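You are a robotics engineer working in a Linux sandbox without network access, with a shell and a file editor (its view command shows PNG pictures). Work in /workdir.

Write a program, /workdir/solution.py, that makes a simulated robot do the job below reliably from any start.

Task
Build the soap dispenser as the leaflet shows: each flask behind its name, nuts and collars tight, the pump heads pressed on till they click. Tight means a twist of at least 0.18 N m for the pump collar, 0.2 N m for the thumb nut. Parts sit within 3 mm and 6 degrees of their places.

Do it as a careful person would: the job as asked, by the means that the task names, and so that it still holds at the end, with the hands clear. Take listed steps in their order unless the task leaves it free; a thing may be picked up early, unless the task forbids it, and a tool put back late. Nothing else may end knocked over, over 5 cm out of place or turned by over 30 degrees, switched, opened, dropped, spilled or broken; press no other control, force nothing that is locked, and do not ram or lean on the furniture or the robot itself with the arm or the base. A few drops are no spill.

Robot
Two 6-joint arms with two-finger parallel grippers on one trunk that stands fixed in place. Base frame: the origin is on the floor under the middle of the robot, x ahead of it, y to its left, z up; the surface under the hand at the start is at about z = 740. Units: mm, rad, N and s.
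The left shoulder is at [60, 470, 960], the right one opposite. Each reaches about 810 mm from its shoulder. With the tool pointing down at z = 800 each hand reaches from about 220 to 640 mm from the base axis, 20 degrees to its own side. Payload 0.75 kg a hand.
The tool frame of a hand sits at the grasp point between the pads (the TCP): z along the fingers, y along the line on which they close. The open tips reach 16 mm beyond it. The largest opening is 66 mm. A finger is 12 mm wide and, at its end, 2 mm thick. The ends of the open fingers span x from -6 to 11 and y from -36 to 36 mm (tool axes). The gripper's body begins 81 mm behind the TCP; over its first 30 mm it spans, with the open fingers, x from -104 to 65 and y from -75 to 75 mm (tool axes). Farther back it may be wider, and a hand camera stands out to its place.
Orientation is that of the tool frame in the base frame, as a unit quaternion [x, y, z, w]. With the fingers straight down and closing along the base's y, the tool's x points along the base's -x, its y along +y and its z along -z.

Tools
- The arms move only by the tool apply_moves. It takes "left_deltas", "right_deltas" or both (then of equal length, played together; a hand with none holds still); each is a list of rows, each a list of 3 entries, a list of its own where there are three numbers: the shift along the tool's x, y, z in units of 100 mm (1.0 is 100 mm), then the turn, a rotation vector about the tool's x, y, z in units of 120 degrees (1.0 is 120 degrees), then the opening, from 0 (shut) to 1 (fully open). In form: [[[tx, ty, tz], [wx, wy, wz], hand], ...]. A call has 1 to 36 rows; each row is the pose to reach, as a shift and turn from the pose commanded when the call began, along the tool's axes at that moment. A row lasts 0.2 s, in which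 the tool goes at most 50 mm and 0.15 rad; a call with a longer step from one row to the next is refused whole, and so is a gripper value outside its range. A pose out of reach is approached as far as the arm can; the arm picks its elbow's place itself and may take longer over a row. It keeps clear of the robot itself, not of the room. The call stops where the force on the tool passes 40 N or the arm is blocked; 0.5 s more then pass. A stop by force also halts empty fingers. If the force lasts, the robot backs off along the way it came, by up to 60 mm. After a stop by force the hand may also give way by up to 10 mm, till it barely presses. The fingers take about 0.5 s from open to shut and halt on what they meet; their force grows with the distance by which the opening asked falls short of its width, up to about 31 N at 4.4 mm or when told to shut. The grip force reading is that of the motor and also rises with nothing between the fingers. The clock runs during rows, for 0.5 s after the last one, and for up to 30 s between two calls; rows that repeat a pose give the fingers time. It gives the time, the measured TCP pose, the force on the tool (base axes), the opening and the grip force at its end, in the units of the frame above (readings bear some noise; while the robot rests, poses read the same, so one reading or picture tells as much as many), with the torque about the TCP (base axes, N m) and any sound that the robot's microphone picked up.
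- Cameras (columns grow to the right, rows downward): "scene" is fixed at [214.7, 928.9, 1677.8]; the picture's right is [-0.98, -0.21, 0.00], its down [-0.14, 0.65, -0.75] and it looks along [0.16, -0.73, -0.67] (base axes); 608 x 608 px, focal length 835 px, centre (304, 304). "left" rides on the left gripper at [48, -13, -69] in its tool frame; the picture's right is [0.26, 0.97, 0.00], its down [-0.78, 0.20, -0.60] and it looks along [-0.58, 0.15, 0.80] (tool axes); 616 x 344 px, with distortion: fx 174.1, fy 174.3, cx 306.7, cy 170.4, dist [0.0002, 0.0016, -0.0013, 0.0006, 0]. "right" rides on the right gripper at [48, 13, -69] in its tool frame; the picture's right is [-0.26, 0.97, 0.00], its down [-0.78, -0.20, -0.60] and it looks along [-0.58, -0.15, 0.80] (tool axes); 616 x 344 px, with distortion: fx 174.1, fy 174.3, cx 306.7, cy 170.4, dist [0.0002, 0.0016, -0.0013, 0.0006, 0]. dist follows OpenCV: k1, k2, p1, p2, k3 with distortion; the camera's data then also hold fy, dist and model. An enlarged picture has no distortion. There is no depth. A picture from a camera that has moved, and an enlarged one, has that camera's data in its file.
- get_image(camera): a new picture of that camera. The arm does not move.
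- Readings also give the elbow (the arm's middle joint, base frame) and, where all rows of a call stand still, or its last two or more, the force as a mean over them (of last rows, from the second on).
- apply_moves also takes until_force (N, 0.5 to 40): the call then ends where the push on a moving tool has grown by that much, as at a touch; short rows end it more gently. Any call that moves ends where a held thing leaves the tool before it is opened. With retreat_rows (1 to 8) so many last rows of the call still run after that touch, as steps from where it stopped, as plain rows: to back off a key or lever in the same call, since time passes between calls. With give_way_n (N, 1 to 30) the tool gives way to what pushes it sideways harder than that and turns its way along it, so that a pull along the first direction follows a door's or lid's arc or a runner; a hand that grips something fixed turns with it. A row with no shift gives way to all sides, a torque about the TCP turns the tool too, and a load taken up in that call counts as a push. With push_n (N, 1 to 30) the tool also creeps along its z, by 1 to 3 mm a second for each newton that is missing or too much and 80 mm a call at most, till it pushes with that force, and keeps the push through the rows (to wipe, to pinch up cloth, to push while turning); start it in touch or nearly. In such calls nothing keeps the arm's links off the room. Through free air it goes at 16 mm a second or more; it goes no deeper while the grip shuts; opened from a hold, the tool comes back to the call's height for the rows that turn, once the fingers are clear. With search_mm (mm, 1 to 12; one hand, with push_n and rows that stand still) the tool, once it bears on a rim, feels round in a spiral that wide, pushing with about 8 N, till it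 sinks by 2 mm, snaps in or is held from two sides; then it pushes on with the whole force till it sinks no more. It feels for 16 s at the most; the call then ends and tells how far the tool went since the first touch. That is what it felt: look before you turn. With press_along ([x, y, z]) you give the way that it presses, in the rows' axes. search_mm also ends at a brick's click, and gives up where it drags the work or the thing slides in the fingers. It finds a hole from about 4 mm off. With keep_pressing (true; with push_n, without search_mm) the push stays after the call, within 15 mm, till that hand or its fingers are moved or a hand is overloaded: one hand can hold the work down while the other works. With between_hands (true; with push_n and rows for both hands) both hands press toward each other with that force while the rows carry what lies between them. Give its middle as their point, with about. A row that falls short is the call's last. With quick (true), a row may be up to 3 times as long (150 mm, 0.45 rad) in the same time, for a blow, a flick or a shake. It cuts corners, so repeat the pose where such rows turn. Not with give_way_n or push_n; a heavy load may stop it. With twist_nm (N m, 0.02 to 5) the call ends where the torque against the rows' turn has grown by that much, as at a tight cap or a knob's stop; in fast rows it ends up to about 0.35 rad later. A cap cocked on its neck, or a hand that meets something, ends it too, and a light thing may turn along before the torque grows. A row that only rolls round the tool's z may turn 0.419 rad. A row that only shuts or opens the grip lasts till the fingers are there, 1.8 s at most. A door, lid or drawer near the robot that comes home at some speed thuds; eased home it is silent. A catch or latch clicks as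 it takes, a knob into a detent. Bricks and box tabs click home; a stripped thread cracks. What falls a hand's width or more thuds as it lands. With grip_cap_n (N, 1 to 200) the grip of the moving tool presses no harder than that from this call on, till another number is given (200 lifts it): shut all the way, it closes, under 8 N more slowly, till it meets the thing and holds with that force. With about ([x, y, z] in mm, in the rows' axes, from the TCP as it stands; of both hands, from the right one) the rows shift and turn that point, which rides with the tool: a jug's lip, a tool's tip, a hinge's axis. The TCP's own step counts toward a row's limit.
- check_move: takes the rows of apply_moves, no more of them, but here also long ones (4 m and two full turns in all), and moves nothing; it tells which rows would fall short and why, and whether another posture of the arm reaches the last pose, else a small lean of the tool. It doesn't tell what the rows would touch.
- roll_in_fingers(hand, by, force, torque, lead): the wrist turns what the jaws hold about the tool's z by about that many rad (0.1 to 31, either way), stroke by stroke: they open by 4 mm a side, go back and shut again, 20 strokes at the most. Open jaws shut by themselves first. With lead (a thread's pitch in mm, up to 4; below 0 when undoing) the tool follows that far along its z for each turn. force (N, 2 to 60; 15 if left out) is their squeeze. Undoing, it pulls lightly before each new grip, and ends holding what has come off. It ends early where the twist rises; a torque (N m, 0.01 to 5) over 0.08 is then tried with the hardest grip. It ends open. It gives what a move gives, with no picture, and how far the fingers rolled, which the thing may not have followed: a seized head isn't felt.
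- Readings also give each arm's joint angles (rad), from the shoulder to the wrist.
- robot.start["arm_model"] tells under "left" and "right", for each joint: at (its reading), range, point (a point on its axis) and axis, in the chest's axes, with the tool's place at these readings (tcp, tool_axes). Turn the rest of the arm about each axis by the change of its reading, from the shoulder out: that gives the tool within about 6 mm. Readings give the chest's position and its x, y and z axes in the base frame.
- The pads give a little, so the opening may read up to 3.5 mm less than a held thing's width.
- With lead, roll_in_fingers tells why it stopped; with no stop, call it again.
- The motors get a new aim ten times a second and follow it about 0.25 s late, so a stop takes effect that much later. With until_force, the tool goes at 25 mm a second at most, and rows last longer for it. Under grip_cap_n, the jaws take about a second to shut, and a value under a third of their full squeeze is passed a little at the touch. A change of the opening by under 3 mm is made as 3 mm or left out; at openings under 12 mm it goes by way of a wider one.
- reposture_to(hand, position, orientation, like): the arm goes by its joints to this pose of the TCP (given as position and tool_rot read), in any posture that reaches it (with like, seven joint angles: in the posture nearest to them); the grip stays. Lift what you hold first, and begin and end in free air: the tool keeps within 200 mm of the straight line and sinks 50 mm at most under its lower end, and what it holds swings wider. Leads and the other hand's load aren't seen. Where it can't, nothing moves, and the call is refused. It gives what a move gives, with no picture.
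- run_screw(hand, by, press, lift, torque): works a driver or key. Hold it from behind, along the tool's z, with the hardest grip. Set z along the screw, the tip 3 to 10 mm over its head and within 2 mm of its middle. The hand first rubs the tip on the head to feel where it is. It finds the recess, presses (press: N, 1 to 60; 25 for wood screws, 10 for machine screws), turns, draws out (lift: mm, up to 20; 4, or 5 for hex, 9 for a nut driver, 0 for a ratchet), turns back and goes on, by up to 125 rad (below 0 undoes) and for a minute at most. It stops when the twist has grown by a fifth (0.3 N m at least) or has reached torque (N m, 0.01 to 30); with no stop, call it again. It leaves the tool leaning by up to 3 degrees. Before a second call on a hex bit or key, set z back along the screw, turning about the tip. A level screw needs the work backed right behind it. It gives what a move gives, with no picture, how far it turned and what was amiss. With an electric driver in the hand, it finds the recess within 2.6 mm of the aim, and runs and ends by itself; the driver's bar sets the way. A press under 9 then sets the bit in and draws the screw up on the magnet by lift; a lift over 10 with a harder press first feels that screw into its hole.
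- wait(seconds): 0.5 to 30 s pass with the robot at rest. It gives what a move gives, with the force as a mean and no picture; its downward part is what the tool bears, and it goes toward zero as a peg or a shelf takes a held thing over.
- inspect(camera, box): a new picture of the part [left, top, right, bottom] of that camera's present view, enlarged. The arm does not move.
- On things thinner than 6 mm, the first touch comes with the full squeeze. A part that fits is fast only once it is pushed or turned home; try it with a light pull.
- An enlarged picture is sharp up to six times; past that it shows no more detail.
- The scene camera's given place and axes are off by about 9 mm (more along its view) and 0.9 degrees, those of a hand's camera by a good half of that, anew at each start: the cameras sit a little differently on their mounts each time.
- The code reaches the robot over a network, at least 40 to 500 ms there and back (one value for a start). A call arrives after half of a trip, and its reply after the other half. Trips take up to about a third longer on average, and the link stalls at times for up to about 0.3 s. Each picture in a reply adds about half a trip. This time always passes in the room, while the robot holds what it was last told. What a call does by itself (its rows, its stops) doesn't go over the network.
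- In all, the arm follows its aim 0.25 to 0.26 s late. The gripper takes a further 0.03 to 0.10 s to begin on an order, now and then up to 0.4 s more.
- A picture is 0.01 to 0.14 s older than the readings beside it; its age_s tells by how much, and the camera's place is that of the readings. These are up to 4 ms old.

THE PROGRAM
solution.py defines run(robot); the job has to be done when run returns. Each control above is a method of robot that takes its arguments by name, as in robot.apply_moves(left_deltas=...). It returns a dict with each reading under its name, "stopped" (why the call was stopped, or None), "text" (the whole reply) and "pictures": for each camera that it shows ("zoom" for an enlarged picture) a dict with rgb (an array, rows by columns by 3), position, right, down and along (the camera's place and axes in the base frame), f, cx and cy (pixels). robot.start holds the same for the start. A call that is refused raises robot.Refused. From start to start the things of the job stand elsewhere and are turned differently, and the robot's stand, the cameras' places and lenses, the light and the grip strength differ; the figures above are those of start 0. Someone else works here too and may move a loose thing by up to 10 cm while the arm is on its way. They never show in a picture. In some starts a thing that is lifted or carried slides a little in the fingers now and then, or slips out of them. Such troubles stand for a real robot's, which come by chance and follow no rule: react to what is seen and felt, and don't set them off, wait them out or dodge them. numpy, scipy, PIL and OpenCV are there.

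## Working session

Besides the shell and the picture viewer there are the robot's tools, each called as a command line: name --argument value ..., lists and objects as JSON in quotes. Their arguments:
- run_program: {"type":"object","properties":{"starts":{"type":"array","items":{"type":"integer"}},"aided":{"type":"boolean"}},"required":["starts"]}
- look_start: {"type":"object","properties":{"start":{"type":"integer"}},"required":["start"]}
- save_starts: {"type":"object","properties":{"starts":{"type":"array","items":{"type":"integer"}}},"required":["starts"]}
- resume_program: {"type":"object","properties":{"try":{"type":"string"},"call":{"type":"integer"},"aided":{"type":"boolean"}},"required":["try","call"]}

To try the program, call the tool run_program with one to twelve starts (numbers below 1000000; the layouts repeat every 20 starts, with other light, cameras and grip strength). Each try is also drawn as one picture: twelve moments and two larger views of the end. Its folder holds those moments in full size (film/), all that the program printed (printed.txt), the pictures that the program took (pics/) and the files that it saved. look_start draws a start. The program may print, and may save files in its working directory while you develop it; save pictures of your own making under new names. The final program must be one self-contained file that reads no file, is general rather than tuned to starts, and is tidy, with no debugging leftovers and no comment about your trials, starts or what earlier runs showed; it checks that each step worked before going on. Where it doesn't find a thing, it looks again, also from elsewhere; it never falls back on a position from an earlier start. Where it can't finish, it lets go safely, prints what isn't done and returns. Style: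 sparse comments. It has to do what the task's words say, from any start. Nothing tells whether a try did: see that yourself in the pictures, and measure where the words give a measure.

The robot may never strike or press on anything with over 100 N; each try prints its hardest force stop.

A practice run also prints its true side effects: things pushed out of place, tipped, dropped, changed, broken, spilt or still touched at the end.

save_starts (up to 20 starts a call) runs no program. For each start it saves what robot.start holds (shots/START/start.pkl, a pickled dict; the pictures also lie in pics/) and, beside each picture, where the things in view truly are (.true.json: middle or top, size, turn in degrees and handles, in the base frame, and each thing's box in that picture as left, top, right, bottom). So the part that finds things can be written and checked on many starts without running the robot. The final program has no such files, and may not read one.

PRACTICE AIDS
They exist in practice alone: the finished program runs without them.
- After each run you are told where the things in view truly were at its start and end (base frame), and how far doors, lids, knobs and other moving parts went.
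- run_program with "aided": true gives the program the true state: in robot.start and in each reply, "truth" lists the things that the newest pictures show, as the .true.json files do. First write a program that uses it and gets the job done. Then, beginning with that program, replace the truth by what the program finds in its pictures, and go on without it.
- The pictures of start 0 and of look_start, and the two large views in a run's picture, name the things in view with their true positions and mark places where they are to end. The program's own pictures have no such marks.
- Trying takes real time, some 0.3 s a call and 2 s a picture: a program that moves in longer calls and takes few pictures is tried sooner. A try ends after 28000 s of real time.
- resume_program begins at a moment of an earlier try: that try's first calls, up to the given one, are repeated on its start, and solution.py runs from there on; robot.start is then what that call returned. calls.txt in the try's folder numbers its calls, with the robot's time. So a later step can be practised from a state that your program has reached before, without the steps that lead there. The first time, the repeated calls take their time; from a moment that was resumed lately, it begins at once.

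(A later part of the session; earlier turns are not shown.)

```bash
cd /workdir; cat src/30_vision.py src/40_arm.py
```

```text
# Pictures

class View:
    """One undistorted picture with its edge strengths."""

    def __init__(self, picture):
        self.rgb = np.ascontiguousarray(picture['rgb'])
        self.f, self.centre = picture['f'], np.array([picture['cx'], picture['cy']]) - 0.5
        self.size = np.array(self.rgb.shape[1::-1])
        self.read = pose(picture['position'], np.c_[picture['right'], picture['down'], picture['along']])
        self.read[:3, :3] = Rotation.from_matrix(self.read[:3, :3]).as_matrix()
        self.tone = cv2.GaussianBlur(self.rgb.astype(np.float32) + 45, (0, 0), 0.7)
        self.fields = {}

    def project(self, X):
        return X[..., :2] / np.maximum(X[..., 2:], 1.0) * self.f + self.centre

    def inside(self, uv, border=3):
        return np.all((uv >= border) & (uv < self.size - 1 - border), axis=-1)

    def outline(self, X, D, number, spacing):
        """Thins edge points (camera frame) to the spacing; gives their indices, pixels and normals."""
        uv = self.project(X)
        along = self.project(X + D) - uv
        step = norm(along, axis=1)
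        stride = np.clip(np.round(spacing / np.maximum(step, 1e-3)), 1, 1000).astype(int)
        keep = np.flatnonzero((X[:, 2] > 15) & self.inside(uv) & (step > 0.02) & (number % stride == stride // 2))
        along = along[keep] / step[keep, None]
        return keep, uv[keep], np.c_[-along[:, 1], along[:, 0]]

    def crossings(self, uv, normal, reach):
        """Offsets and strengths of the edges that lie across each normal."""
        s = np.arange(-reach - 2, reach + 3, dtype=np.float32)
        profile = 0
        for side in (-1.5, 0, 1.5):
            start = uv + side * np.c_[normal[:, 1], -normal[:, 0]]
            x, y = [(start[:, k, None] + s * normal[:, k, None]).astype(np.float32) for k in (0, 1)]
            profile = profile + cv2.remap(self.tone, x, y, cv2.INTER_LINEAR, borderMode=cv2.BORDER_REPLICATE)
        slope = (profile[:, 2:] - profile[:, :-2]) / 2
        g = np.sqrt(slope.mean(2) ** 2 + 2 * slope.var(2))
        a, b, c = g[:, :-2], g[:, 1:-1], g[:, 2:]
        strength = b / profile[:, 2:-2].mean(2)
        peak = (b > a) & (b >= c) & (strength > 0.011)
        offset = s[2:-2] + 0.5 * (a - c) / np.minimum(a - 2 * b + c, -1e-9) * peak
        return offset, strength * peak

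    def field(self, blur):
        """Edge evidence for eight directions, spread by blur pixels."""
        if blur not in self.fields:
            gx, gy = [cv2.Sobel(np.log(self.tone), -1, *d, scale=0.125) for d in ((1, 0), (0, 1))]
            xx, yy, xy = (gx * gx).mean(2), (gy * gy).mean(2), (gx * gy).mean(2)
            angle = 0.5 * np.arctan2(2 * xy, xx - yy)
            strength = np.clip((np.sqrt(xx + yy) - 0.008) / 0.03, 0, 1)
            layers = []
            for k in range(8):
                e = strength * np.maximum(np.cos(2 * angle - k * np.pi / 4), 0) ** 4
                e = cv2.GaussianBlur(e, (0, 0), blur) - 0.8 * cv2.GaussianBlur(e, (0, 0), 3 * blur + 2)
                layers.append(np.minimum(e * max(1, 0.8 * blur), 0.6))
            self.fields[blur] = np.array(layers, np.float32)
        return self.fields[blur]


def seen_edges(shape, T, others):
    """The shape's edge points that a camera sees; T and the poses in others are in its frame."""
    eye = inv(T)[:3, 3]
    P, D, number = shape.edges(eye)
    keep = np.flatnonzero(~shape.hides(eye, P, -0.25))
    for other, place, grow in others:
        back = inv(place)
        keep = keep[~other.hides(back[:3, 3], apply(back @ T, P[keep]), grow)]
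    return P[keep], D[keep], number[keep]


def rate(view, shape, T, others, candidates, blur, points=250):
    """How well the edges seen at T fit the picture at each of the candidate poses."""
    P, D, number = seen_edges(shape, T, others)
    keep = view.outline(apply(T, P), D @ T[:3, :3].T, number, 2.0)[0]
    if len(keep) < 6:
        return np.zeros(len(candidates))
    keep = keep[np.linspace(0, len(keep) - 1, min(points, len(keep))).astype(int)]
    P, D, field = P[keep].astype(np.float32), D[keep].astype(np.float32), view.field(blur)
    scores = []
    for k in range(0, len(candidates), 1000):
        C = candidates[k:k + 1000].astype(np.float32)
        R = C[:, :3, :3].transpose(0, 2, 1)
        X = P @ R + C[:, None, :3, 3]
        uv = view.project(X)
        along = view.project(X + D @ R) - uv
        layer = np.round(np.arctan2(along[..., 0], -along[..., 1]) * 8 / np.pi).astype(int) % 8
        ok = view.inside(uv, 1) & (X[..., 2] > 15)
        u, v = np.moveaxis(np.where(ok[..., None], uv + 0.5, 0).astype(int), 2, 0)
        scores.append((field[layer, v, u] * ok).mean(1))
    return np.concatenate(scores)


class Fit:
    """A pose in the camera's frame, with the share and count of edge points found and the uncertainty."""

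    def __init__(self, T, share, count, cov):
        self.T, self.share, self.count, self.cov, self.merit = T, share, count, cov, share ** 3 * count


def fit(views, shape, T, others, frame, spread, reaches, prior=None):
    """Moves the shape onto the pictures' edges.

    The six degrees of freedom are those of frame; spread gives their deviations or covariance about prior.
    reaches are the search distances in turn, in pixels of the whole picture.
    """
    to_frame = inv(frame)
    prior = T if prior is None else prior
    stiff = inv(spread if np.ndim(spread) == 2 else np.diag(np.square(spread)))
    for turn, reach in enumerate(reaches):
        if turn % 3 == 0:
            P, D, number = seen_edges(shape, T, others)
        X = apply(T, P)
        sets, taken = [], np.zeros(len(P), bool)
        for view in sorted(views, key=lambda v: -v.f):
            keep, uv, normal = view.outline(X, D @ T[:3, :3].T, number, 4.0)
            fresh = ~taken[keep]
            taken |= view.inside(view.project(X), 8)
            if fresh.any():
                wide = max(reach * view.f / 175, 1.6)
                sets.append((view, P[keep[fresh]], uv[fresh], normal[fresh], wide,
                             *view.crossings(uv[fresh], normal[fresh], int(wide + 1.5))))
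        if not sets:
            return Fit(T, 0.0, 0, inv(stiff))
        for narrow in (0.7, 0.5, 0.4, 0.33):
            H, b = stiff.copy(), -stiff @ untwist(to_frame @ T @ inv(prior) @ frame)
            found = total = 0
            for view, points, uv, normal, wide, offset, strength in sets:
                X = apply(T, points)
                scale = view.f / X[:, 2]
                miss = offset - np.einsum('ij,ij->i', view.project(X) - uv, normal)[:, None]
                floor = np.hypot(0.5, 0.12 * scale)
                window = np.maximum(wide * narrow, floor)[:, None]
                merit = np.sqrt(np.minimum(strength, 0.1) * 10) * np.exp(-0.5 * (miss / window) ** 2)
                best = np.arange(len(X)), merit.argmax(1)
                miss, weight = miss[best], merit[best] / (8 * floor ** 2)
                g = np.c_[normal, -np.einsum('ij,ij->i', normal, X[:, :2]) / X[:, 2]] * scale[:, None]
                g = g @ frame[:3, :3]
                J = np.c_[g, np.cross(apply(to_frame, X), g)]
                H += J.T @ (J * weight[:, None])
                b += J.T @ (weight * miss)
                found += np.sum((weight > 0) & (np.abs(miss) < 2 * floor))
                total += len(X)
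            T = frame @ twist(np.linalg.solve(H, b)) @ to_frame @ T
    return Fit(T, found / total, found, inv(H))


# Arms

UPPER_ARM, ELBOW_OFFSET, FOREARM, TOOL = 300.0, 59.55, 300.0, 199.75
LOW_LIMITS = np.array([-2.9, -1.6, 0.5, -2.8, 0.22, -2.9])
HIGH_LIMITS = np.array([2.9, 1.16, 2.7, 2.8, 2.1, 2.9])
STIFFNESS = 1000 * np.array([100, 220, 230, 50, 85, 15])
HAND_IN_TOOL = twist([2.7, -0.1, 0.5, 0, rad(-0.35), 0])
FULL_WIDTH = 66.0
PIVOT = (0, 0, 800)


def aim(point, azimuth, tilt, anchor=(0, 0, 0)):
    """The hand with anchor at point, its fingers tilted from straight down toward azimuth."""
    return pose(point, rot_z(azimuth) @ rot_y(np.pi - tilt)) @ pose(-np.asarray(anchor, float))


def way_out(H):
    """The shift that a hand at the rack has to make before it can rise."""
    tips = H[..., :3, 3] + 16 * H[..., :3, 2]
    return np.multiply.outer(-(tips[..., 0] + 15) * under_rack(tips, 32), (1, 0, 0))


class Chain:
    """An arm's kinematics in the robot's base frame."""

    def __init__(self, side):
        self.sign = 1 if side == 'right' else -1
        self.shoulder = np.array([60.0, -470.0 * self.sign, 960.0])

    def forward(self, q):
        R = rot_z(self.sign * q[0]) @ rot_y(q[1])
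        wrist = self.shoulder + R @ (ELBOW_OFFSET, 0, UPPER_ARM) + R @ rot_y(q[2]) @ (0, 0, FOREARM)
        R = R @ rot_y(q[2]) @ rot_z(self.sign * q[3]) @ rot_y(q[4]) @ rot_z(self.sign * q[5])
        return pose(wrist + TOOL * R[:, 2], R)

    def inverse(self, T):
        """The joints for one pose or many; a pose out of reach gives a straight elbow."""
        x, y, z = np.moveaxis(T[..., :3, 3] - TOOL * T[..., :3, 2] - self.shoulder, -1, 0)
        upper, slant = np.hypot(UPPER_ARM, ELBOW_OFFSET), np.arctan2(ELBOW_OFFSET, UPPER_ARM)
        bend = np.arccos(np.clip((x * x + y * y + z * z - upper ** 2 - FOREARM ** 2) / (2 * upper * FOREARM), -1, 1))
        waist = np.arctan2(y, x)
        lift = np.arctan2(np.hypot(x, y), z) - np.arctan2(FOREARM * np.sin(bend), upper + FOREARM * np.cos(bend))
        forearm = Rotation.from_euler('ZY', np.stack([waist, lift + bend], -1)).as_matrix()
        M = np.swapaxes(forearm, -1, -2) @ T[..., :3, :3]
        return np.stack([self.sign * waist, lift - slant, bend + slant,
                         self.sign * np.arctan2(M[..., 1, 2], M[..., 0, 2]), np.arccos(M[..., 2, 2].clip(-1, 1)),
                         self.sign * np.arctan2(M[..., 2, 1], -M[..., 2, 0])], -1)


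class Calibration:
    """Kalman filter for where the hand truly is, given the joint readings.

    Its state: the board's pose, lasting joint offsets, joint errors that hold only nearby, and the
    board's shift and turn under the stand, which may slide on it.
    """
    NEARBY = rad([0.08, 0.1, 0.1, 0.25, 0.25, 0.25])

    def __init__(self, chain, board):
        self.chain, self.start, self.last = chain, inv(board), np.zeros(6)
        self.state = np.zeros(21)
        self.cov = np.diag(np.r_[40, 40, 3, rad([0.4, 0.4, 6, 1.5, 1.5, 1.5, 2.5, 2.5, 2.5]), self.NEARBY, 0, 0, 0] ** 2)

    @staticmethod
    def board(state):
        return pose((*state[18:20], 0), rot_z(state[20]))

    def base(self, state):
        return self.board(state) @ about(PIVOT, twist(state[:6])) @ self.start

    def hand(self, q, state=None):
        state = self.state if state is None else state
        return self.base(state) @ self.chain.forward(q + state[6:12] + state[12:18]) @ HAND_IN_TOOL

    def joints(self, H):
        tool = inv(self.base(self.state)) @ H @ inv(HAND_IN_TOOL)
        return self.chain.inverse(tool) - self.state[6:12] - self.state[12:18]

    def loosen(self, shift):
        """Allows for the stand having slid by about that much, and the board by less."""
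        k = [18, 19, 20, 0, 1, 5]
        self.cov[k, k] += (shift / np.array([1, 1, 120, 3, 3, 900])) ** 2

    @property
    def loose(self):
        return self.cov[18, 18] + self.cov[19, 19] > 2.5

    def adopt(self, other):
        """Takes over what the other arm knows of the stand's sliding."""
        if other.state[18:].any():
            self.state[18:] = other.state[18:]
            self.loosen(1.5)

    def slopes(self, q, state, H, on_stand):
        """How far the hand lies from H, and how that changes with the state."""
        free, back = np.r_[np.ones(18), np.full(3, on_stand)], inv(H)
        state = np.where(free, state, self.state)
        miss = untwist(back @ self.hand(q, state))
        return miss, np.array([untwist(back @ self.hand(q, state + d)) - miss for d in 1e-5 * np.diag(free)]).T / 1e-5

    def carried(self, q):
        """The state and its covariance after a move to q."""
        moved = np.abs(q - self.last).max()
        kept = 0.9 * np.exp(-moved / 0.5) if moved else 1.0
        fade, renewed = np.ones(21), np.zeros(21)
        fade[12:18], renewed[12:18] = kept, (1 - kept ** 2) * self.NEARBY ** 2
        return self.state * fade, self.cov * np.outer(fade, fade) + np.diag(renewed)

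    def spread(self, q, on_stand):
        """The covariance of the hand's pose against the stand or the board, in the hand's frame."""
        J = self.slopes(q, self.state, self.hand(q), on_stand)[1]
        return J @ self.carried(q)[1] @ J.T

    def update(self, q, H, cov, on_stand):
        """Takes in a hand pose seen against the stand or the board."""
        before, P = self.carried(q)
        state = before
        for _ in range(3):
            miss, J = self.slopes(q, state, H, on_stand)
            gain = P @ J.T @ inv(J @ P @ J.T + cov)
            state = before - gain @ (miss + J @ (before - state))
        kept = np.eye(21) - gain @ J
        self.state, self.cov, self.last = state, kept @ P @ kept.T + gain @ cov @ gain.T, q.copy()


class Arm:
    """One arm. held is the thing in its fingers and load that thing's pose in the hand's frame."""

    def __init__(self, robot, side):
        self.robot, self.side, self.chain = robot, side, Chain(side)
        self.clicked = False
        self.note(robot.start)
        self.command, self.opening = self.q.copy(), FULL_WIDTH
        self.held = self.load = None
        self.calibration = Calibration(self.chain, pose((520, 40, 0)))
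        self.size = np.array(robot.start['pictures'][side]['rgb'].shape[1::-1], float)
        self.lens = self.picture()
        self.mount = inv(self.chain.forward(self.q) @ HAND_IN_TOOL) @ self.lens.read

    def note(self, reply):
        self.reply = reply
        T = pose(reply[self.side + '_position'], Rotation.from_quat(reply[self.side + '_tool_rot']).as_matrix())
        self.q = self.chain.inverse(T)
        self.width, self.push = reply[self.side + '_grip_width'], reply[self.side + '_ft_force'][2]
        heard = ' '.join(line for line in reply['text'].split('\n') if line.startswith('heard'))
        self.clicked |= 'snap' in heard or 'click' in heard

    @property
    def hand(self):
        return self.calibration.hand(self.q)

    @property
    def camera(self):
        return self.hand @ self.mount

    def play(self, path, openings=None, **options):
        """Runs a row for each set of joints, or several for a long step; False if a twist ended it."""
        poses, grips = [self.chain.forward(self.command)], []
        for q, self.opening in zip(path, openings or [self.opening] * len(path)):
            last, T = poses[-1], self.chain.forward(q)
            step = untwist(inv(last) @ T)
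            n = int(max(norm(step[:3]) / 49, norm(step[3:]) / 0.147)) + 1
            poses += [blend(last, T, (k + 1) / n) for k in range(n)]
            grips += [float(self.opening / FULL_WIDTH)] * n
        for k in range(0, len(grips), 36):
            steps = [untwist(inv(poses[k]) @ T) for T in poses[k + 1:k + 37]]
            rows = [[(s[:3] / 100).tolist(), (s[3:] / rad(120)).tolist(), grip] for s, grip in zip(steps, grips[k:])]
            self.note(self.robot.apply_moves(**{self.side + '_deltas': rows}, **options))
            if self.reply['stopped'] or 'out of reach' in self.reply['text']:
                self.command = self.q.copy()
                if 'torque grew' in self.reply['text']:
                    return False
                raise Trouble(f'the {self.side} arm was stopped: {self.reply["stopped"] or "out of reach"}')
        self.command = np.array(path[-1])
        return True

    def lead(self, q, heading):
        """What to command beyond q against friction and sag, for joints heading one way or the other."""
        wrist = apply(self.chain.forward(q), (0, 0, -TOOL))
        load = norm((wrist - self.chain.shoulder)[:2]) / 560
        return rad(heading * (0.22, 0.15 + 0.4 * load, 0.25, 0.05, 0.1, 0.35) - np.array([0, load - 0.45, -0.15, 0, 0.4, 0]))

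    def rows(self, waypoints, speed=40.0, turn=0.12):
        """Commands that lead through the joint waypoints with at most this shift and turn a row."""
        fine = np.vstack([np.linspace(a, b, 12)[1:] for a, b in zip([self.q, *waypoints], waypoints)])
        fine = np.vstack([self.q, fine])
        poses = [self.chain.forward(q) for q in fine]
        steps = np.array([untwist(inv(a) @ b) for a, b in zip(poses, poses[1:])])
        time = np.r_[0, np.cumsum(np.maximum(norm(steps[:, :3], axis=1) / speed, norm(steps[:, 3:], axis=1) / turn))]
        path = np.array([np.interp(np.linspace(0, time[-1], int(time[-1]) + 2), time, joint) for joint in fine.T]).T
        heading, rows = np.zeros(6), []
        for before, q in zip(path, path[1:]):
            heading = np.clip(heading + (q - before) / rad(0.25), -1, 1)
            rows.append(q + self.lead(q, heading))
        return rows

    def move(self, waypoints, speed=40.0, turn=0.12, trust=0.25):
        """Goes through free air. The robot's commanded pose strays from ours, as the miss at the end shows."""
        self.play(self.rows(waypoints, speed, turn))
        miss = (self.chain.forward(self.q) - self.chain.forward(waypoints[-1]))[:3, 3]
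        self.command = self.chain.inverse(pose(trust * miss.clip(-8, 8)) @ self.chain.forward(self.command))

    def joints(self, H):
        """The joints for a hand pose, which is drawn toward the shoulder where it is out of reach."""
        shoulder = apply(self.calibration.base(self.calibration.state), self.chain.shoulder)
        back = (shoulder - apply(H, (0, 0, -TOOL))) * (1, 1, 0)
        for step in range(0, 300, 3):
            q = self.calibration.joints(pose(step * back / norm(back)) @ H)
            if q[2] >= LOW_LIMITS[2]:
                break
        return q.clip(LOW_LIMITS, HIGH_LIMITS)

    def line(self, *poses):
        """Joint waypoints from just after the first hand pose straight through the others."""
        counts = [int(norm((B - A)[:3, 3]) / 25) + 1 for A, B in zip(poses, poses[1:])]
        return [self.joints(blend(A, B, (k + 1) / n)) for A, B, n in zip(poses, poses[1:], counts) for k in range(n)]

    def lift(self, height):
        low = raised(self.hand, 14)
        out = pose(way_out(low)) @ low
        self.move(self.line(self.hand, low, out, raised(out, height - 14)), 11)

    def arc(self, H, axis, angle, drift=np.zeros(3)):
        """Joint waypoints that swing hand pose H round an upright axis, which drifts meanwhile."""
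        parts = np.linspace(0, 1, int(abs(angle) / 0.1) + 2)[1:]
        return [self.joints(about(axis, upright(*(s * drift), s * angle)) @ H) for s in parts]

    def nudge(self, *motions):
        """Moves the command by each motion in turn; the arm follows such small steps most truly."""
        base, T = self.calibration.base(self.calibration.state), self.chain.forward(self.command)
        self.play([self.chain.inverse(inv(base) @ motion @ base @ T) for motion in motions])

    def shift(self, offset):
        self.nudge(pose(offset))

    def turn_to(self, H, point, down=0.0):
        """Turns the hand about the upright through a point of its frame until it heads like H."""
        for _ in range(5):
            miss = rotvec(H[:3, :3] @ self.hand[:3, :3].T)[2]
            if abs(miss) < rad(0.3):
                break
            self.nudge(about(apply(self.hand, point), upright(0, 0, -down, miss)))

    def strain(self, point, force):
        """How far the joints' command has to lead them to push with this force at a point of the hand."""
        moved = np.array([apply(self.calibration.hand(self.q + d), point) for d in 1e-5 * np.eye(6)])
        return (moved - apply(self.hand, point)) / 1e-5 @ force / STIFFNESS

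    def outward(self):
        """The level direction from the shoulder to the hand."""
        d = (self.hand[:3, 3] - apply(self.calibration.base(self.calibration.state), self.chain.shoulder)) * (1, 1, 0)
        return d / norm(d)

    def lower(self, point, goal, least, rim=0.0):
        """Lowers a point of the hand's frame toward the goal until it bears on something; gives its height.

        It ends at the height least at the latest, and goes slowly where it may meet a rim.
        """
        error, idle = apply(self.hand, point) - goal, 0.0
        for _ in range(60):
            height = error[2]
            if height < least or idle > 4 and (height < 2 or self.push > 4.6) or idle > 24 or self.push > 16:
                break
            down = np.clip(0.45 * (height - rim), 2.2, 12) if height > rim - 8 else np.clip(0.5 * height, 2.2, 7)
            self.shift(np.r_[-0.65 * error[:2], -down])
            error = apply(self.hand, point) - goal
            idle = idle + down if height - error[2] < 0.2 * down else 0.0
        return error[2]

    def relax(self):
        """Commands the pose that the arm is in, so that it presses on nothing."""
        self.play([self.q + self.lead(self.q, np.array([0, 0.5, 0, 0, 0, 0]))])

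    def grip(self, opening):
        self.play([self.command], [opening])

    def picture(self, points=None, margin=8.0):
        """The whole view, or the part of it that shows the points."""
        low, high = np.zeros(2), self.size
        if points is not None:
            X = apply(inv(self.camera), points)
            uv, pad = self.lens.project(X), margin * self.lens.f / X[:, 2:].clip(40)
            a, b = np.clip((uv - pad).min(0), low, high), np.clip((uv + pad).max(0), low, high)
            size = high * np.clip(((b - a) / high).max(), 1 / 6, 1)
            low = np.clip((a + b - size) / 2, 0, high - size)
            high = low + size
        return View(self.robot.inspect(camera=self.side, box=[int(v) for v in np.r_[low, high]])['pictures']['zoom'])
```

```bash
cd /workdir; cat w/dv.py; cat w/e8.py; cat /tmp/d3.py; cat w/dr.py; cat w/par.sh
```

```text
# development layer: logging, overlays, checkpoints
import pickle,time,base64,zlib,traceback
np.set_printoptions(precision=1,suppress=True,linewidth=200)
_p=print
DV=dict(n=0,clock=0,k=0,t0=time.time())
def print(*a): _p('[%d %.0fs]'%(DV['n'],DV['clock']),*a,file=open('out.txt','a'),flush=True)
def T6(T): return untwist(T)*[1,1,1,57.3,57.3,57.3]
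def v3(x): return ' '.join('%.1f'%a for a in x)
class Counting:
    def __init__(s,r): s.r=r;s.start=r.start;s.Refused=r.Refused
    def __getattr__(s,name):
        f=getattr(s.r,name)
        def g(**k):
            t0=time.time();rep=f(**k);DV[name]=DV.get(name,0)+time.time()-t0;DV['n']+=1;DV['clock']=rep.get('clock',DV['clock'])
            if DV['clock']>2600: raise RuntimeError('sim time cap')
            if 'truth' in rep: DV['truth']=rep['truth']
            t=rep.get('text','')
            if name!='inspect':
                open('calls.log','a').write('#%d %s %s\n%s\n'%(DV['n'],name,{a:(len(b) if 'deltas' in a else b) for a,b in k.items()},t))
            for l in t.split('\n'):
                if 'heard' in l or name!='inspect' and not l.startswith(('clock','left_','right_','chest')) and 'joints allow' not in l and l.strip(): print('   TEXT',l[:150])
            return rep
        return g
def overlay(view,shape,T,others,tag):
    im=(255*(view.rgb[:,:,::-1]/255.)**.7).astype('uint8').copy()
    P,D,n=seen_edges(shape,T,others)
    for u,v in np.round(view.outline(apply(T,P),D@T[:3,:3].T,n,4)[1]).astype(int): im[v,u:u+2]=(0,0,255)
    DV['k']+=1;cv2.imwrite('o%04d_%d_%s.jpg'%(DV['n'],DV['k']%10,tag),im,[1,85])
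_match=Scene.match
def match(self,arm,views,thing,T,frame,spread):
    seen=_match(self,arm,views,thing,T,frame,spread)
    if not DV.get('survey') or len(views)==1:
        print('  match',thing.name,'%.2f/%d'%(seen.share,seen.count),v3(T6(inv(frame)@seen.T@inv(T)@frame)),'@',v3(T[:3,3]))
        overlay(views[-1],thing.shape,inv(arm.camera)@seen.T,self.blockers(arm,[thing]),thing.kind)
    return seen
Scene.match=match
_sight=Scene.sight;_noise=Scene.noise
def noise(arm,seen): DV['seen']=seen;return _noise(arm,seen)
Scene.noise=staticmethod(noise)
def sight(self,arm,views,marks):
    H=arm.hand;lo=arm.calibration.loose;g=_sight(self,arm,views,marks);s=DV['seen'];st=self.stand in marks;c=arm.calibration.state
    print('  sight',arm.side,g,'SB'[not st]+'L'*int(lo and st),'%.2f/%d'%(s.share,s.count),v3(apply(arm.hand,(0,0,30))-apply(H,(0,0,30))),'|',v3(T6(arm.hand@inv(H))[3:]),('| slid '+v3([c[18],c[19],deg(c[20])]))*st)
    if not g and st and s.count>60: overlay(views[0],Group([(m.shape,m.T) for m in marks]),s.T,self.blockers(arm,marks),'bad')
    return g
Scene.sight=sight
def trace(cls,name,before=None,after=None):
    f=getattr(cls,name);static=isinstance(cls.__dict__.get(name),staticmethod)
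    def g(*a,**k):
        b=a if static else a[1:]
        if before: print(name,before(*b))
        r=f(*a,**k)
        if after: print(name,'->',r,after(*b))
        return r
    setattr(cls,name,staticmethod(g) if static else g)
def ft(A): return 'F %s T %s'%(v3(A.reply[A.side+'_ft_force']),A.reply[A.side+'_wrist_torque'])
trace(Worker,'reach_for',lambda m:'%s %s cost %.1f direct %s tilt %.0f az %.0f at %s'%(m.thing.name,m.arm.side,m.cost,m.direct,deg(np.arccos(-m.grasp[2,2])),deg(azimuth_of(m.thing.T@m.grasp)),v3(m.thing.T[:3,3])),
      lambda m:v3(apply(m.arm.hand,Grasps.TIPS)-apply(m.thing.T@m.grasp,Grasps.TIPS)))
trace(Worker,'take',None,lambda m:'width %.1f'%m.arm.width)
trace(Worker,'sits',None,lambda A,th,seat:'%s %s'%(th.name,'lost' if th.T is None else v3(T6(inv(seat)@th.T))))
trace(Worker,'press',None,lambda A:v3(T6(A.hand@A.load))+' '+ft(A))
trace(Worker,'back_off',lambda:'')
trace(Worker,'screw',None,lambda th,*a:th.name)
trace(Job,'put',lambda name,seat,*h:'%s %s ========'%(name,v3(seat[:3,3])))
_survey=Worker.survey
def survey(self,arm,spot,*a):
    print('survey',arm.side,spot);DV['survey']=1
    try: _survey(self,arm,spot,*a)
    finally: DV['survey']=0
Worker.survey=survey
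_feel=Worker.feel_in;_nudge=Arm.nudge;_play=Arm.play
def nudge(self,*a):
    _nudge(self,*a)
    if DV.get('feel') is not None: DV['tr']+='|'+'w'*(len(a)>1)+v3(apply(self.hand,DV['feel'][1])-DV['feel'][0])+' f%.0f'%self.push
Arm.nudge=nudge
def play(self,*a,**k):
    a0=azimuth_of(self.hand);p0=apply(self.hand,Grasps.TIPS);r=_play(self,*a,**k)
    if 'twist_nm' in k: print('  stroke %.2f'%k['twist_nm'],r,'%.0f'%deg(wrap(a0-azimuth_of(self.hand))),'tips',v3(p0),'>',v3(apply(self.hand,Grasps.TIPS)-p0),ft(self),self.width)
    return r
Arm.play=play
trace(Worker,'put_back',lambda A:'TEXT')
_centre=Worker.centre_on
def centre_on(self,arm,hosts,target):
    T=_centre(self,arm,hosts,target);print('  centre',v3((T-target)[:2,3]));return T
Worker.centre_on=centre_on
def feel_in(self,arm,target,entry):
    p=apply(inv(arm.load),Grasps.TIPS)*(1,1,0) if arm.held.kind=='tray' else 70*UP*(arm.held.kind=='insert')
    print('  pose err',v3(T6(inv(target)@arm.hand@arm.load)),'az %.0f'%deg(azimuth_of(arm.hand)));DV['feel']=apply(target,p),apply(arm.load,p);DV['tr']='';r=None
    try: r=_feel(self,arm,target,entry);return r
    finally: DV['feel']=None;print('  feel',arm.held.kind,r,DV['tr'],'rot',v3(T6(inv(target)@arm.hand@arm.load)[3:]))
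Worker.feel_in=feel_in
def checkpoint(W,tag):
    th=W.scene.things;ix=lambda t:None if t is None else th.index(t)
    st=dict(n=DV['n'],things=[{k:v for k,v in t.__dict__.items() if k in('T','placed','landmark','origin')} for t in th],board=W.scene.board.T,active=W.active and W.active.side,seats={ix(t):T for t,T in W.seats.items()},tag=tag,
      arms=[dict({k:getattr(A,k) for k in('command','opening','load','size','mount','q','width','clicked','push')},held=ix(A.held),cal={k:getattr(A.calibration,k) for k in('start','last','state','cov')},lens=(A.lens.f,A.lens.centre)) for A in W.arms])
    pickle.dump(st,open('ck_%s.pkl'%tag,'wb'));print('CHECKPOINT',tag,DV['n'])
def worker(robot):
    robot=Counting(robot)
    if 'STATE' not in globals(): return Job(robot)
    st=pickle.loads(zlib.decompress(base64.b64decode(STATE)))
    st=min(st,key=lambda s:sum(np.abs(Chain(sd).forward(a['q'])[:3,3]-robot.start[sd+'_position']).max() for sd,a in zip(('left','right'),s['arms'])))
    W=Job.__new__(Job);W.scene=Scene();DV['n']=st['n'];W.arms=[];W.mishaps=Trouble,robot.Refused;DV['tag']=st['tag']
    W.scene.board.T=W.scene.rack.T=st['board'];W.stand_seen=False
    W.seats={W.scene.things[i]:T for i,T in st['seats'].items()}
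    for t,d in zip(W.scene.things,st['things']): t.__dict__.update(d)
    for side,d in zip(('left','right'),st['arms']):
        A=Arm.__new__(Arm);A.robot,A.side,A.chain=robot,side,Chain(side);A.__dict__.update(d)
        A.held=None if d['held'] is None else W.scene.things[d['held']]
        A.calibration=Calibration(A.chain,np.eye(4));A.calibration.__dict__.update(d['cal'])
        A.lens=View.__new__(View);A.lens.f,A.lens.centre=d['lens'];A.reply=robot.start;W.arms.append(A)
    W.left,W.right=W.arms;W.active=st['active'] and getattr(W,st['active']);return W
def steps(W,skip=()):
    S=W.steps();names=[f.__name__ for _,f in S]
    for _,f in S[names.index(DV['tag'])+1 if 'tag' in DV else 0:]:
        if f.__name__ in skip: continue
        try: f()
        except Trouble as t:
            print('STEP FAILED',f.__name__,t)
            W.give_up();return
        checkpoint(W,f.__name__)
def main(W): steps(W)
def run(robot):
    try: main(worker(robot))
    except Exception: print(traceback.format_exc())
    print('END real %.0f'%(time.time()-DV['t0']),'moves %.0f pics %.0f'%(DV.get('apply_moves',0),DV.get('inspect',0)))
# drop every part early in its carry, then save survey mosaics
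RNG=np.random.default_rng(int(time.time()*1000)%2**31)
def drop(W,move):
    A=move.arm;keep=Arm.play
    def play(self,path,openings=None,**k):
        n=min(int(RNG.integers(3,7)),len(path)-1);w=min(GRASPS[move.thing.kind].opening+6,66)
        return keep(self,path[:n+1],[0]*(n-1)+[w]*2)
    Arm.play=play
    try: W.travel(A,raised(move.target,GRASPS[move.thing.kind].clear+14)@inv(A.load))
    except Trouble as t: print('drop trouble',t)
    finally: Arm.play=keep
    print('DROPPED',move.thing.name,v3((A.hand@A.load)[:3,3]))
SEATS={'nut':upright(0,-110,NUT_START),'collar':upright(0,0,COLLAR_START),'head':upright(0,0,HEAD_SEAT),'insert':upright(0,0,INSERT_SEAT),'yoke':upright(0,0,POST_TOP),'tray':upright(TRAY_X,0,PLATE_TOP),'flask':upright(0,0,PLATE_TOP)}
def mosaic(A):
    V=A.picture();w,h=V.size;out=[dict(rgb=V.rgb,f=V.f,cx=V.centre[0]+.5,cy=V.centre[1]+.5)]
    for x in (50,222,394):
        for y in (0,96):
            v=View(A.robot.inspect(camera=A.side,box=[x,y,x+180,y+101])['pictures']['zoom']);out.append(dict(rgb=v.rgb,f=v.f,cx=v.centre[0]+.5,cy=v.centre[1]+.5))
    return dict(pics=out,camera=A.camera,mount=A.mount,width=A.width,side=A.side,truth=DV.get('truth'))
def main(W):
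    W.find_stand()
    for n in ('tray','shampoo flask','nut','collar'): W.find(n)
    S=W.scene;th=[t for k in('collar','head','nut','insert','yoke','tray') for t in S.things if t.kind==k]+[S.things[int(RNG.integers(1,4))]]
    for t in th:
        if t.T is None: continue
        try:
            m=plan(S,W.arms,t,SEATS[t.kind])
            if not np.isfinite(m.cost): continue
            W.take(m);m.target=pose((SEATS[t.kind]-m.target)[:3,3])@m.target;drop(W,m);m.arm.held=None
        except Trouble as e:
            print('trouble',e);W.back_off()
    REC=[]
    for A in W.arms:
        s=-A.chain.sign
        for spot,az,tilt in (((-130,240*s,760),10,8),((-20,245*s,790),10,18),((-150,30*s,760),25,10),((-60,280*s,770),50,10)):
            W.view_from(A,spot,az,tilt,310);W.look(A,np.array(spot)+grid((-110,110),(-130,130),[0]));REC.append(mosaic(A))
    pickle.dump(dict(rec=REC,board=S.board.T,cal=[{k:getattr(A.calibration,k) for k in('start','last','state','cov')} for A in W.arms]),open('drops.pkl','wb'));W.clear_hands()
exec(open('/workdir/w/dr.py').read())
def refine(S,a,th,T):
    v=a.picture(apply(T,th.skin),8+.3*th.size);cam=inv(a.camera);others=S.blockers(a,[th])
    sp=np.r_[[2+.12*th.size]*2,5,.2,.2,.2]
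    for scale,blur in((1,7),(.6,5),(.35,3.5),(.2,2.5)):
        C=about(apply(T,th.middle),twist(scale*SCATTER*sp))@T
        T=C[rate(v,th.shape,cam@T,others,cam@C,blur).argmax()]
    seen=best_fit([v],th.shape,cam@T,others,cam@pose(apply(T,th.middle)),[3,3,3,.08,.08,.08],.88);seen.T=a.camera@seen.T
    return seen,draw(v,[(th.shape,cam@seen.T)],others)
ims=[];lab=[]
for o in pickle.load(open('/tmp/cand%s.pkl'%sys.argv[1],'rb')):
    d,TR=loadrun(o['s']);a=armof(d['rec'][o['j']]);S=Scene()
    for t,T in zip(S.things,o['Ts']): t.T=T;t.landmark=False
    th=S.things[o['ix']];th.size=norm(th.skin-th.middle,axis=1).max();th.size=min(th.size,60);R=[]
    for i,T in o['C']:
        if i==0 and th.kind=='flask': continue
        seen,im=refine(S,a,th,T);R.append((seen.share,seen.count,norm(apply(seen.T,(th.skin.min(0)+th.skin.max(0))/2)-o['c']),deg(lean_of(seen.T)),im,th.likeness(S.tones(a,a.picture()),a.picture(),(inv(a.camera)@seen.T)[None])[0],(lambda P:(P[:,2]-floor_at(*P[:,:2].T)).min())(apply(seen.T,th.skin))))
    R.sort(key=lambda r:-r[0]**3*r[1])
    print(o['s'],o['j'],th.kind,o['tilt'],' | '.join('%.2f/%d d%.0f t%.0f c%.1f h%.0f'%(r[:4]+r[5:]) for r in R[:3] if r[0]>.66),flush=True)
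    if R: ims.append(R[0][4][:,130:490]);lab.append('%d %d %.2f'%(o['s'],o['j'],R[0][0]))
mont(ims,8,.55,'/tmp/m%s.png'%sys.argv[1],lab)
exec(open('/workdir/w/lib.py').read())
class A: pass
def T6(T): return untwist(T)*[1,1,1,57.3,57.3,57.3]
def mkview(p): return View(dict(p,position=[0,0,0],right=[1,0,0],down=[0,1,0],along=[0,0,1]))
def loadrun(s):
    d=pickle.load(open('/workdir/runs/026_start%d/drops.pkl'%s,'rb'));B=board0(truth0(s));TR={}
    for r in d['rec']:
        for t in r['truth'] or []: TR[(t['name'],tuple(np.round(np.array(t['centre'])/6)))]=t
    return d,[(t['name'],KIND.get(t['name'],'flask'),apply(inv(B),t['centre']),t['tilt']) for t in TR.values()]
def armof(r):
    a=A();a.camera=r['camera'];a.mount=r['mount'];a.width=r['width'];a.held=None;a.hand=a.camera@inv(a.mount)
    P=r['pics'];f=P[1]['f'];k=f/P[0]['f'];big=cv2.resize(P[0]['rgb'],None,fx=k,fy=k,interpolation=cv2.INTER_CUBIC);c=np.array([P[0]['cx'],P[0]['cy']])*k
    for p in P[1:]:
        M=np.float32([[1,0,c[0]-p['cx']],[0,1,c[1]-p['cy']]]);big=cv2.warpAffine(p['rgb'],M,big.shape[1::-1],dst=big,borderMode=cv2.BORDER_TRANSPARENT)
    a.big=dict(rgb=big,f=f,cx=c[0],cy=c[1]);whole=mkview(P[0])
    def picture(points=None,margin=8.):
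        if points is None: return whole
        X=apply(inv(a.camera),points);uv=whole.project(X);pad=margin*whole.f/X[:,2:].clip(40);high=whole.size.astype(float)
        lo,hi=np.clip((uv-pad).min(0),0,high),np.clip((uv+pad).max(0),0,high);size=high*np.clip(((hi-lo)/high).max(),1/6,1);lo=np.clip((lo+hi-size)/2,0,high-size)
        z=high[0]/size[0];im=cv2.warpAffine(big,np.float32([[z/k,0,-lo[0]*z+.5*(z/k-1)],[0,z/k,-lo[1]*z+.5*(z/k-1)]]),tuple(whole.size))
        return mkview(dict(rgb=im,f=whole.f*z,cx=(P[0]['cx']-lo[0])*z,cy=(P[0]['cy']-lo[1])*z))
    a.picture=picture;return a
#!/bin/bash
export OMP_NUM_THREADS=1 OPENBLAS_NUM_THREADS=1; (python3 $1 40 > /tmp/a.txt 2>&1 & python3 $1 41 > /tmp/b.txt 2>&1; wait); cat /tmp/a.txt /tmp/b.txt | sort -k3,3 -s | cut -c1-${2:-125}
```

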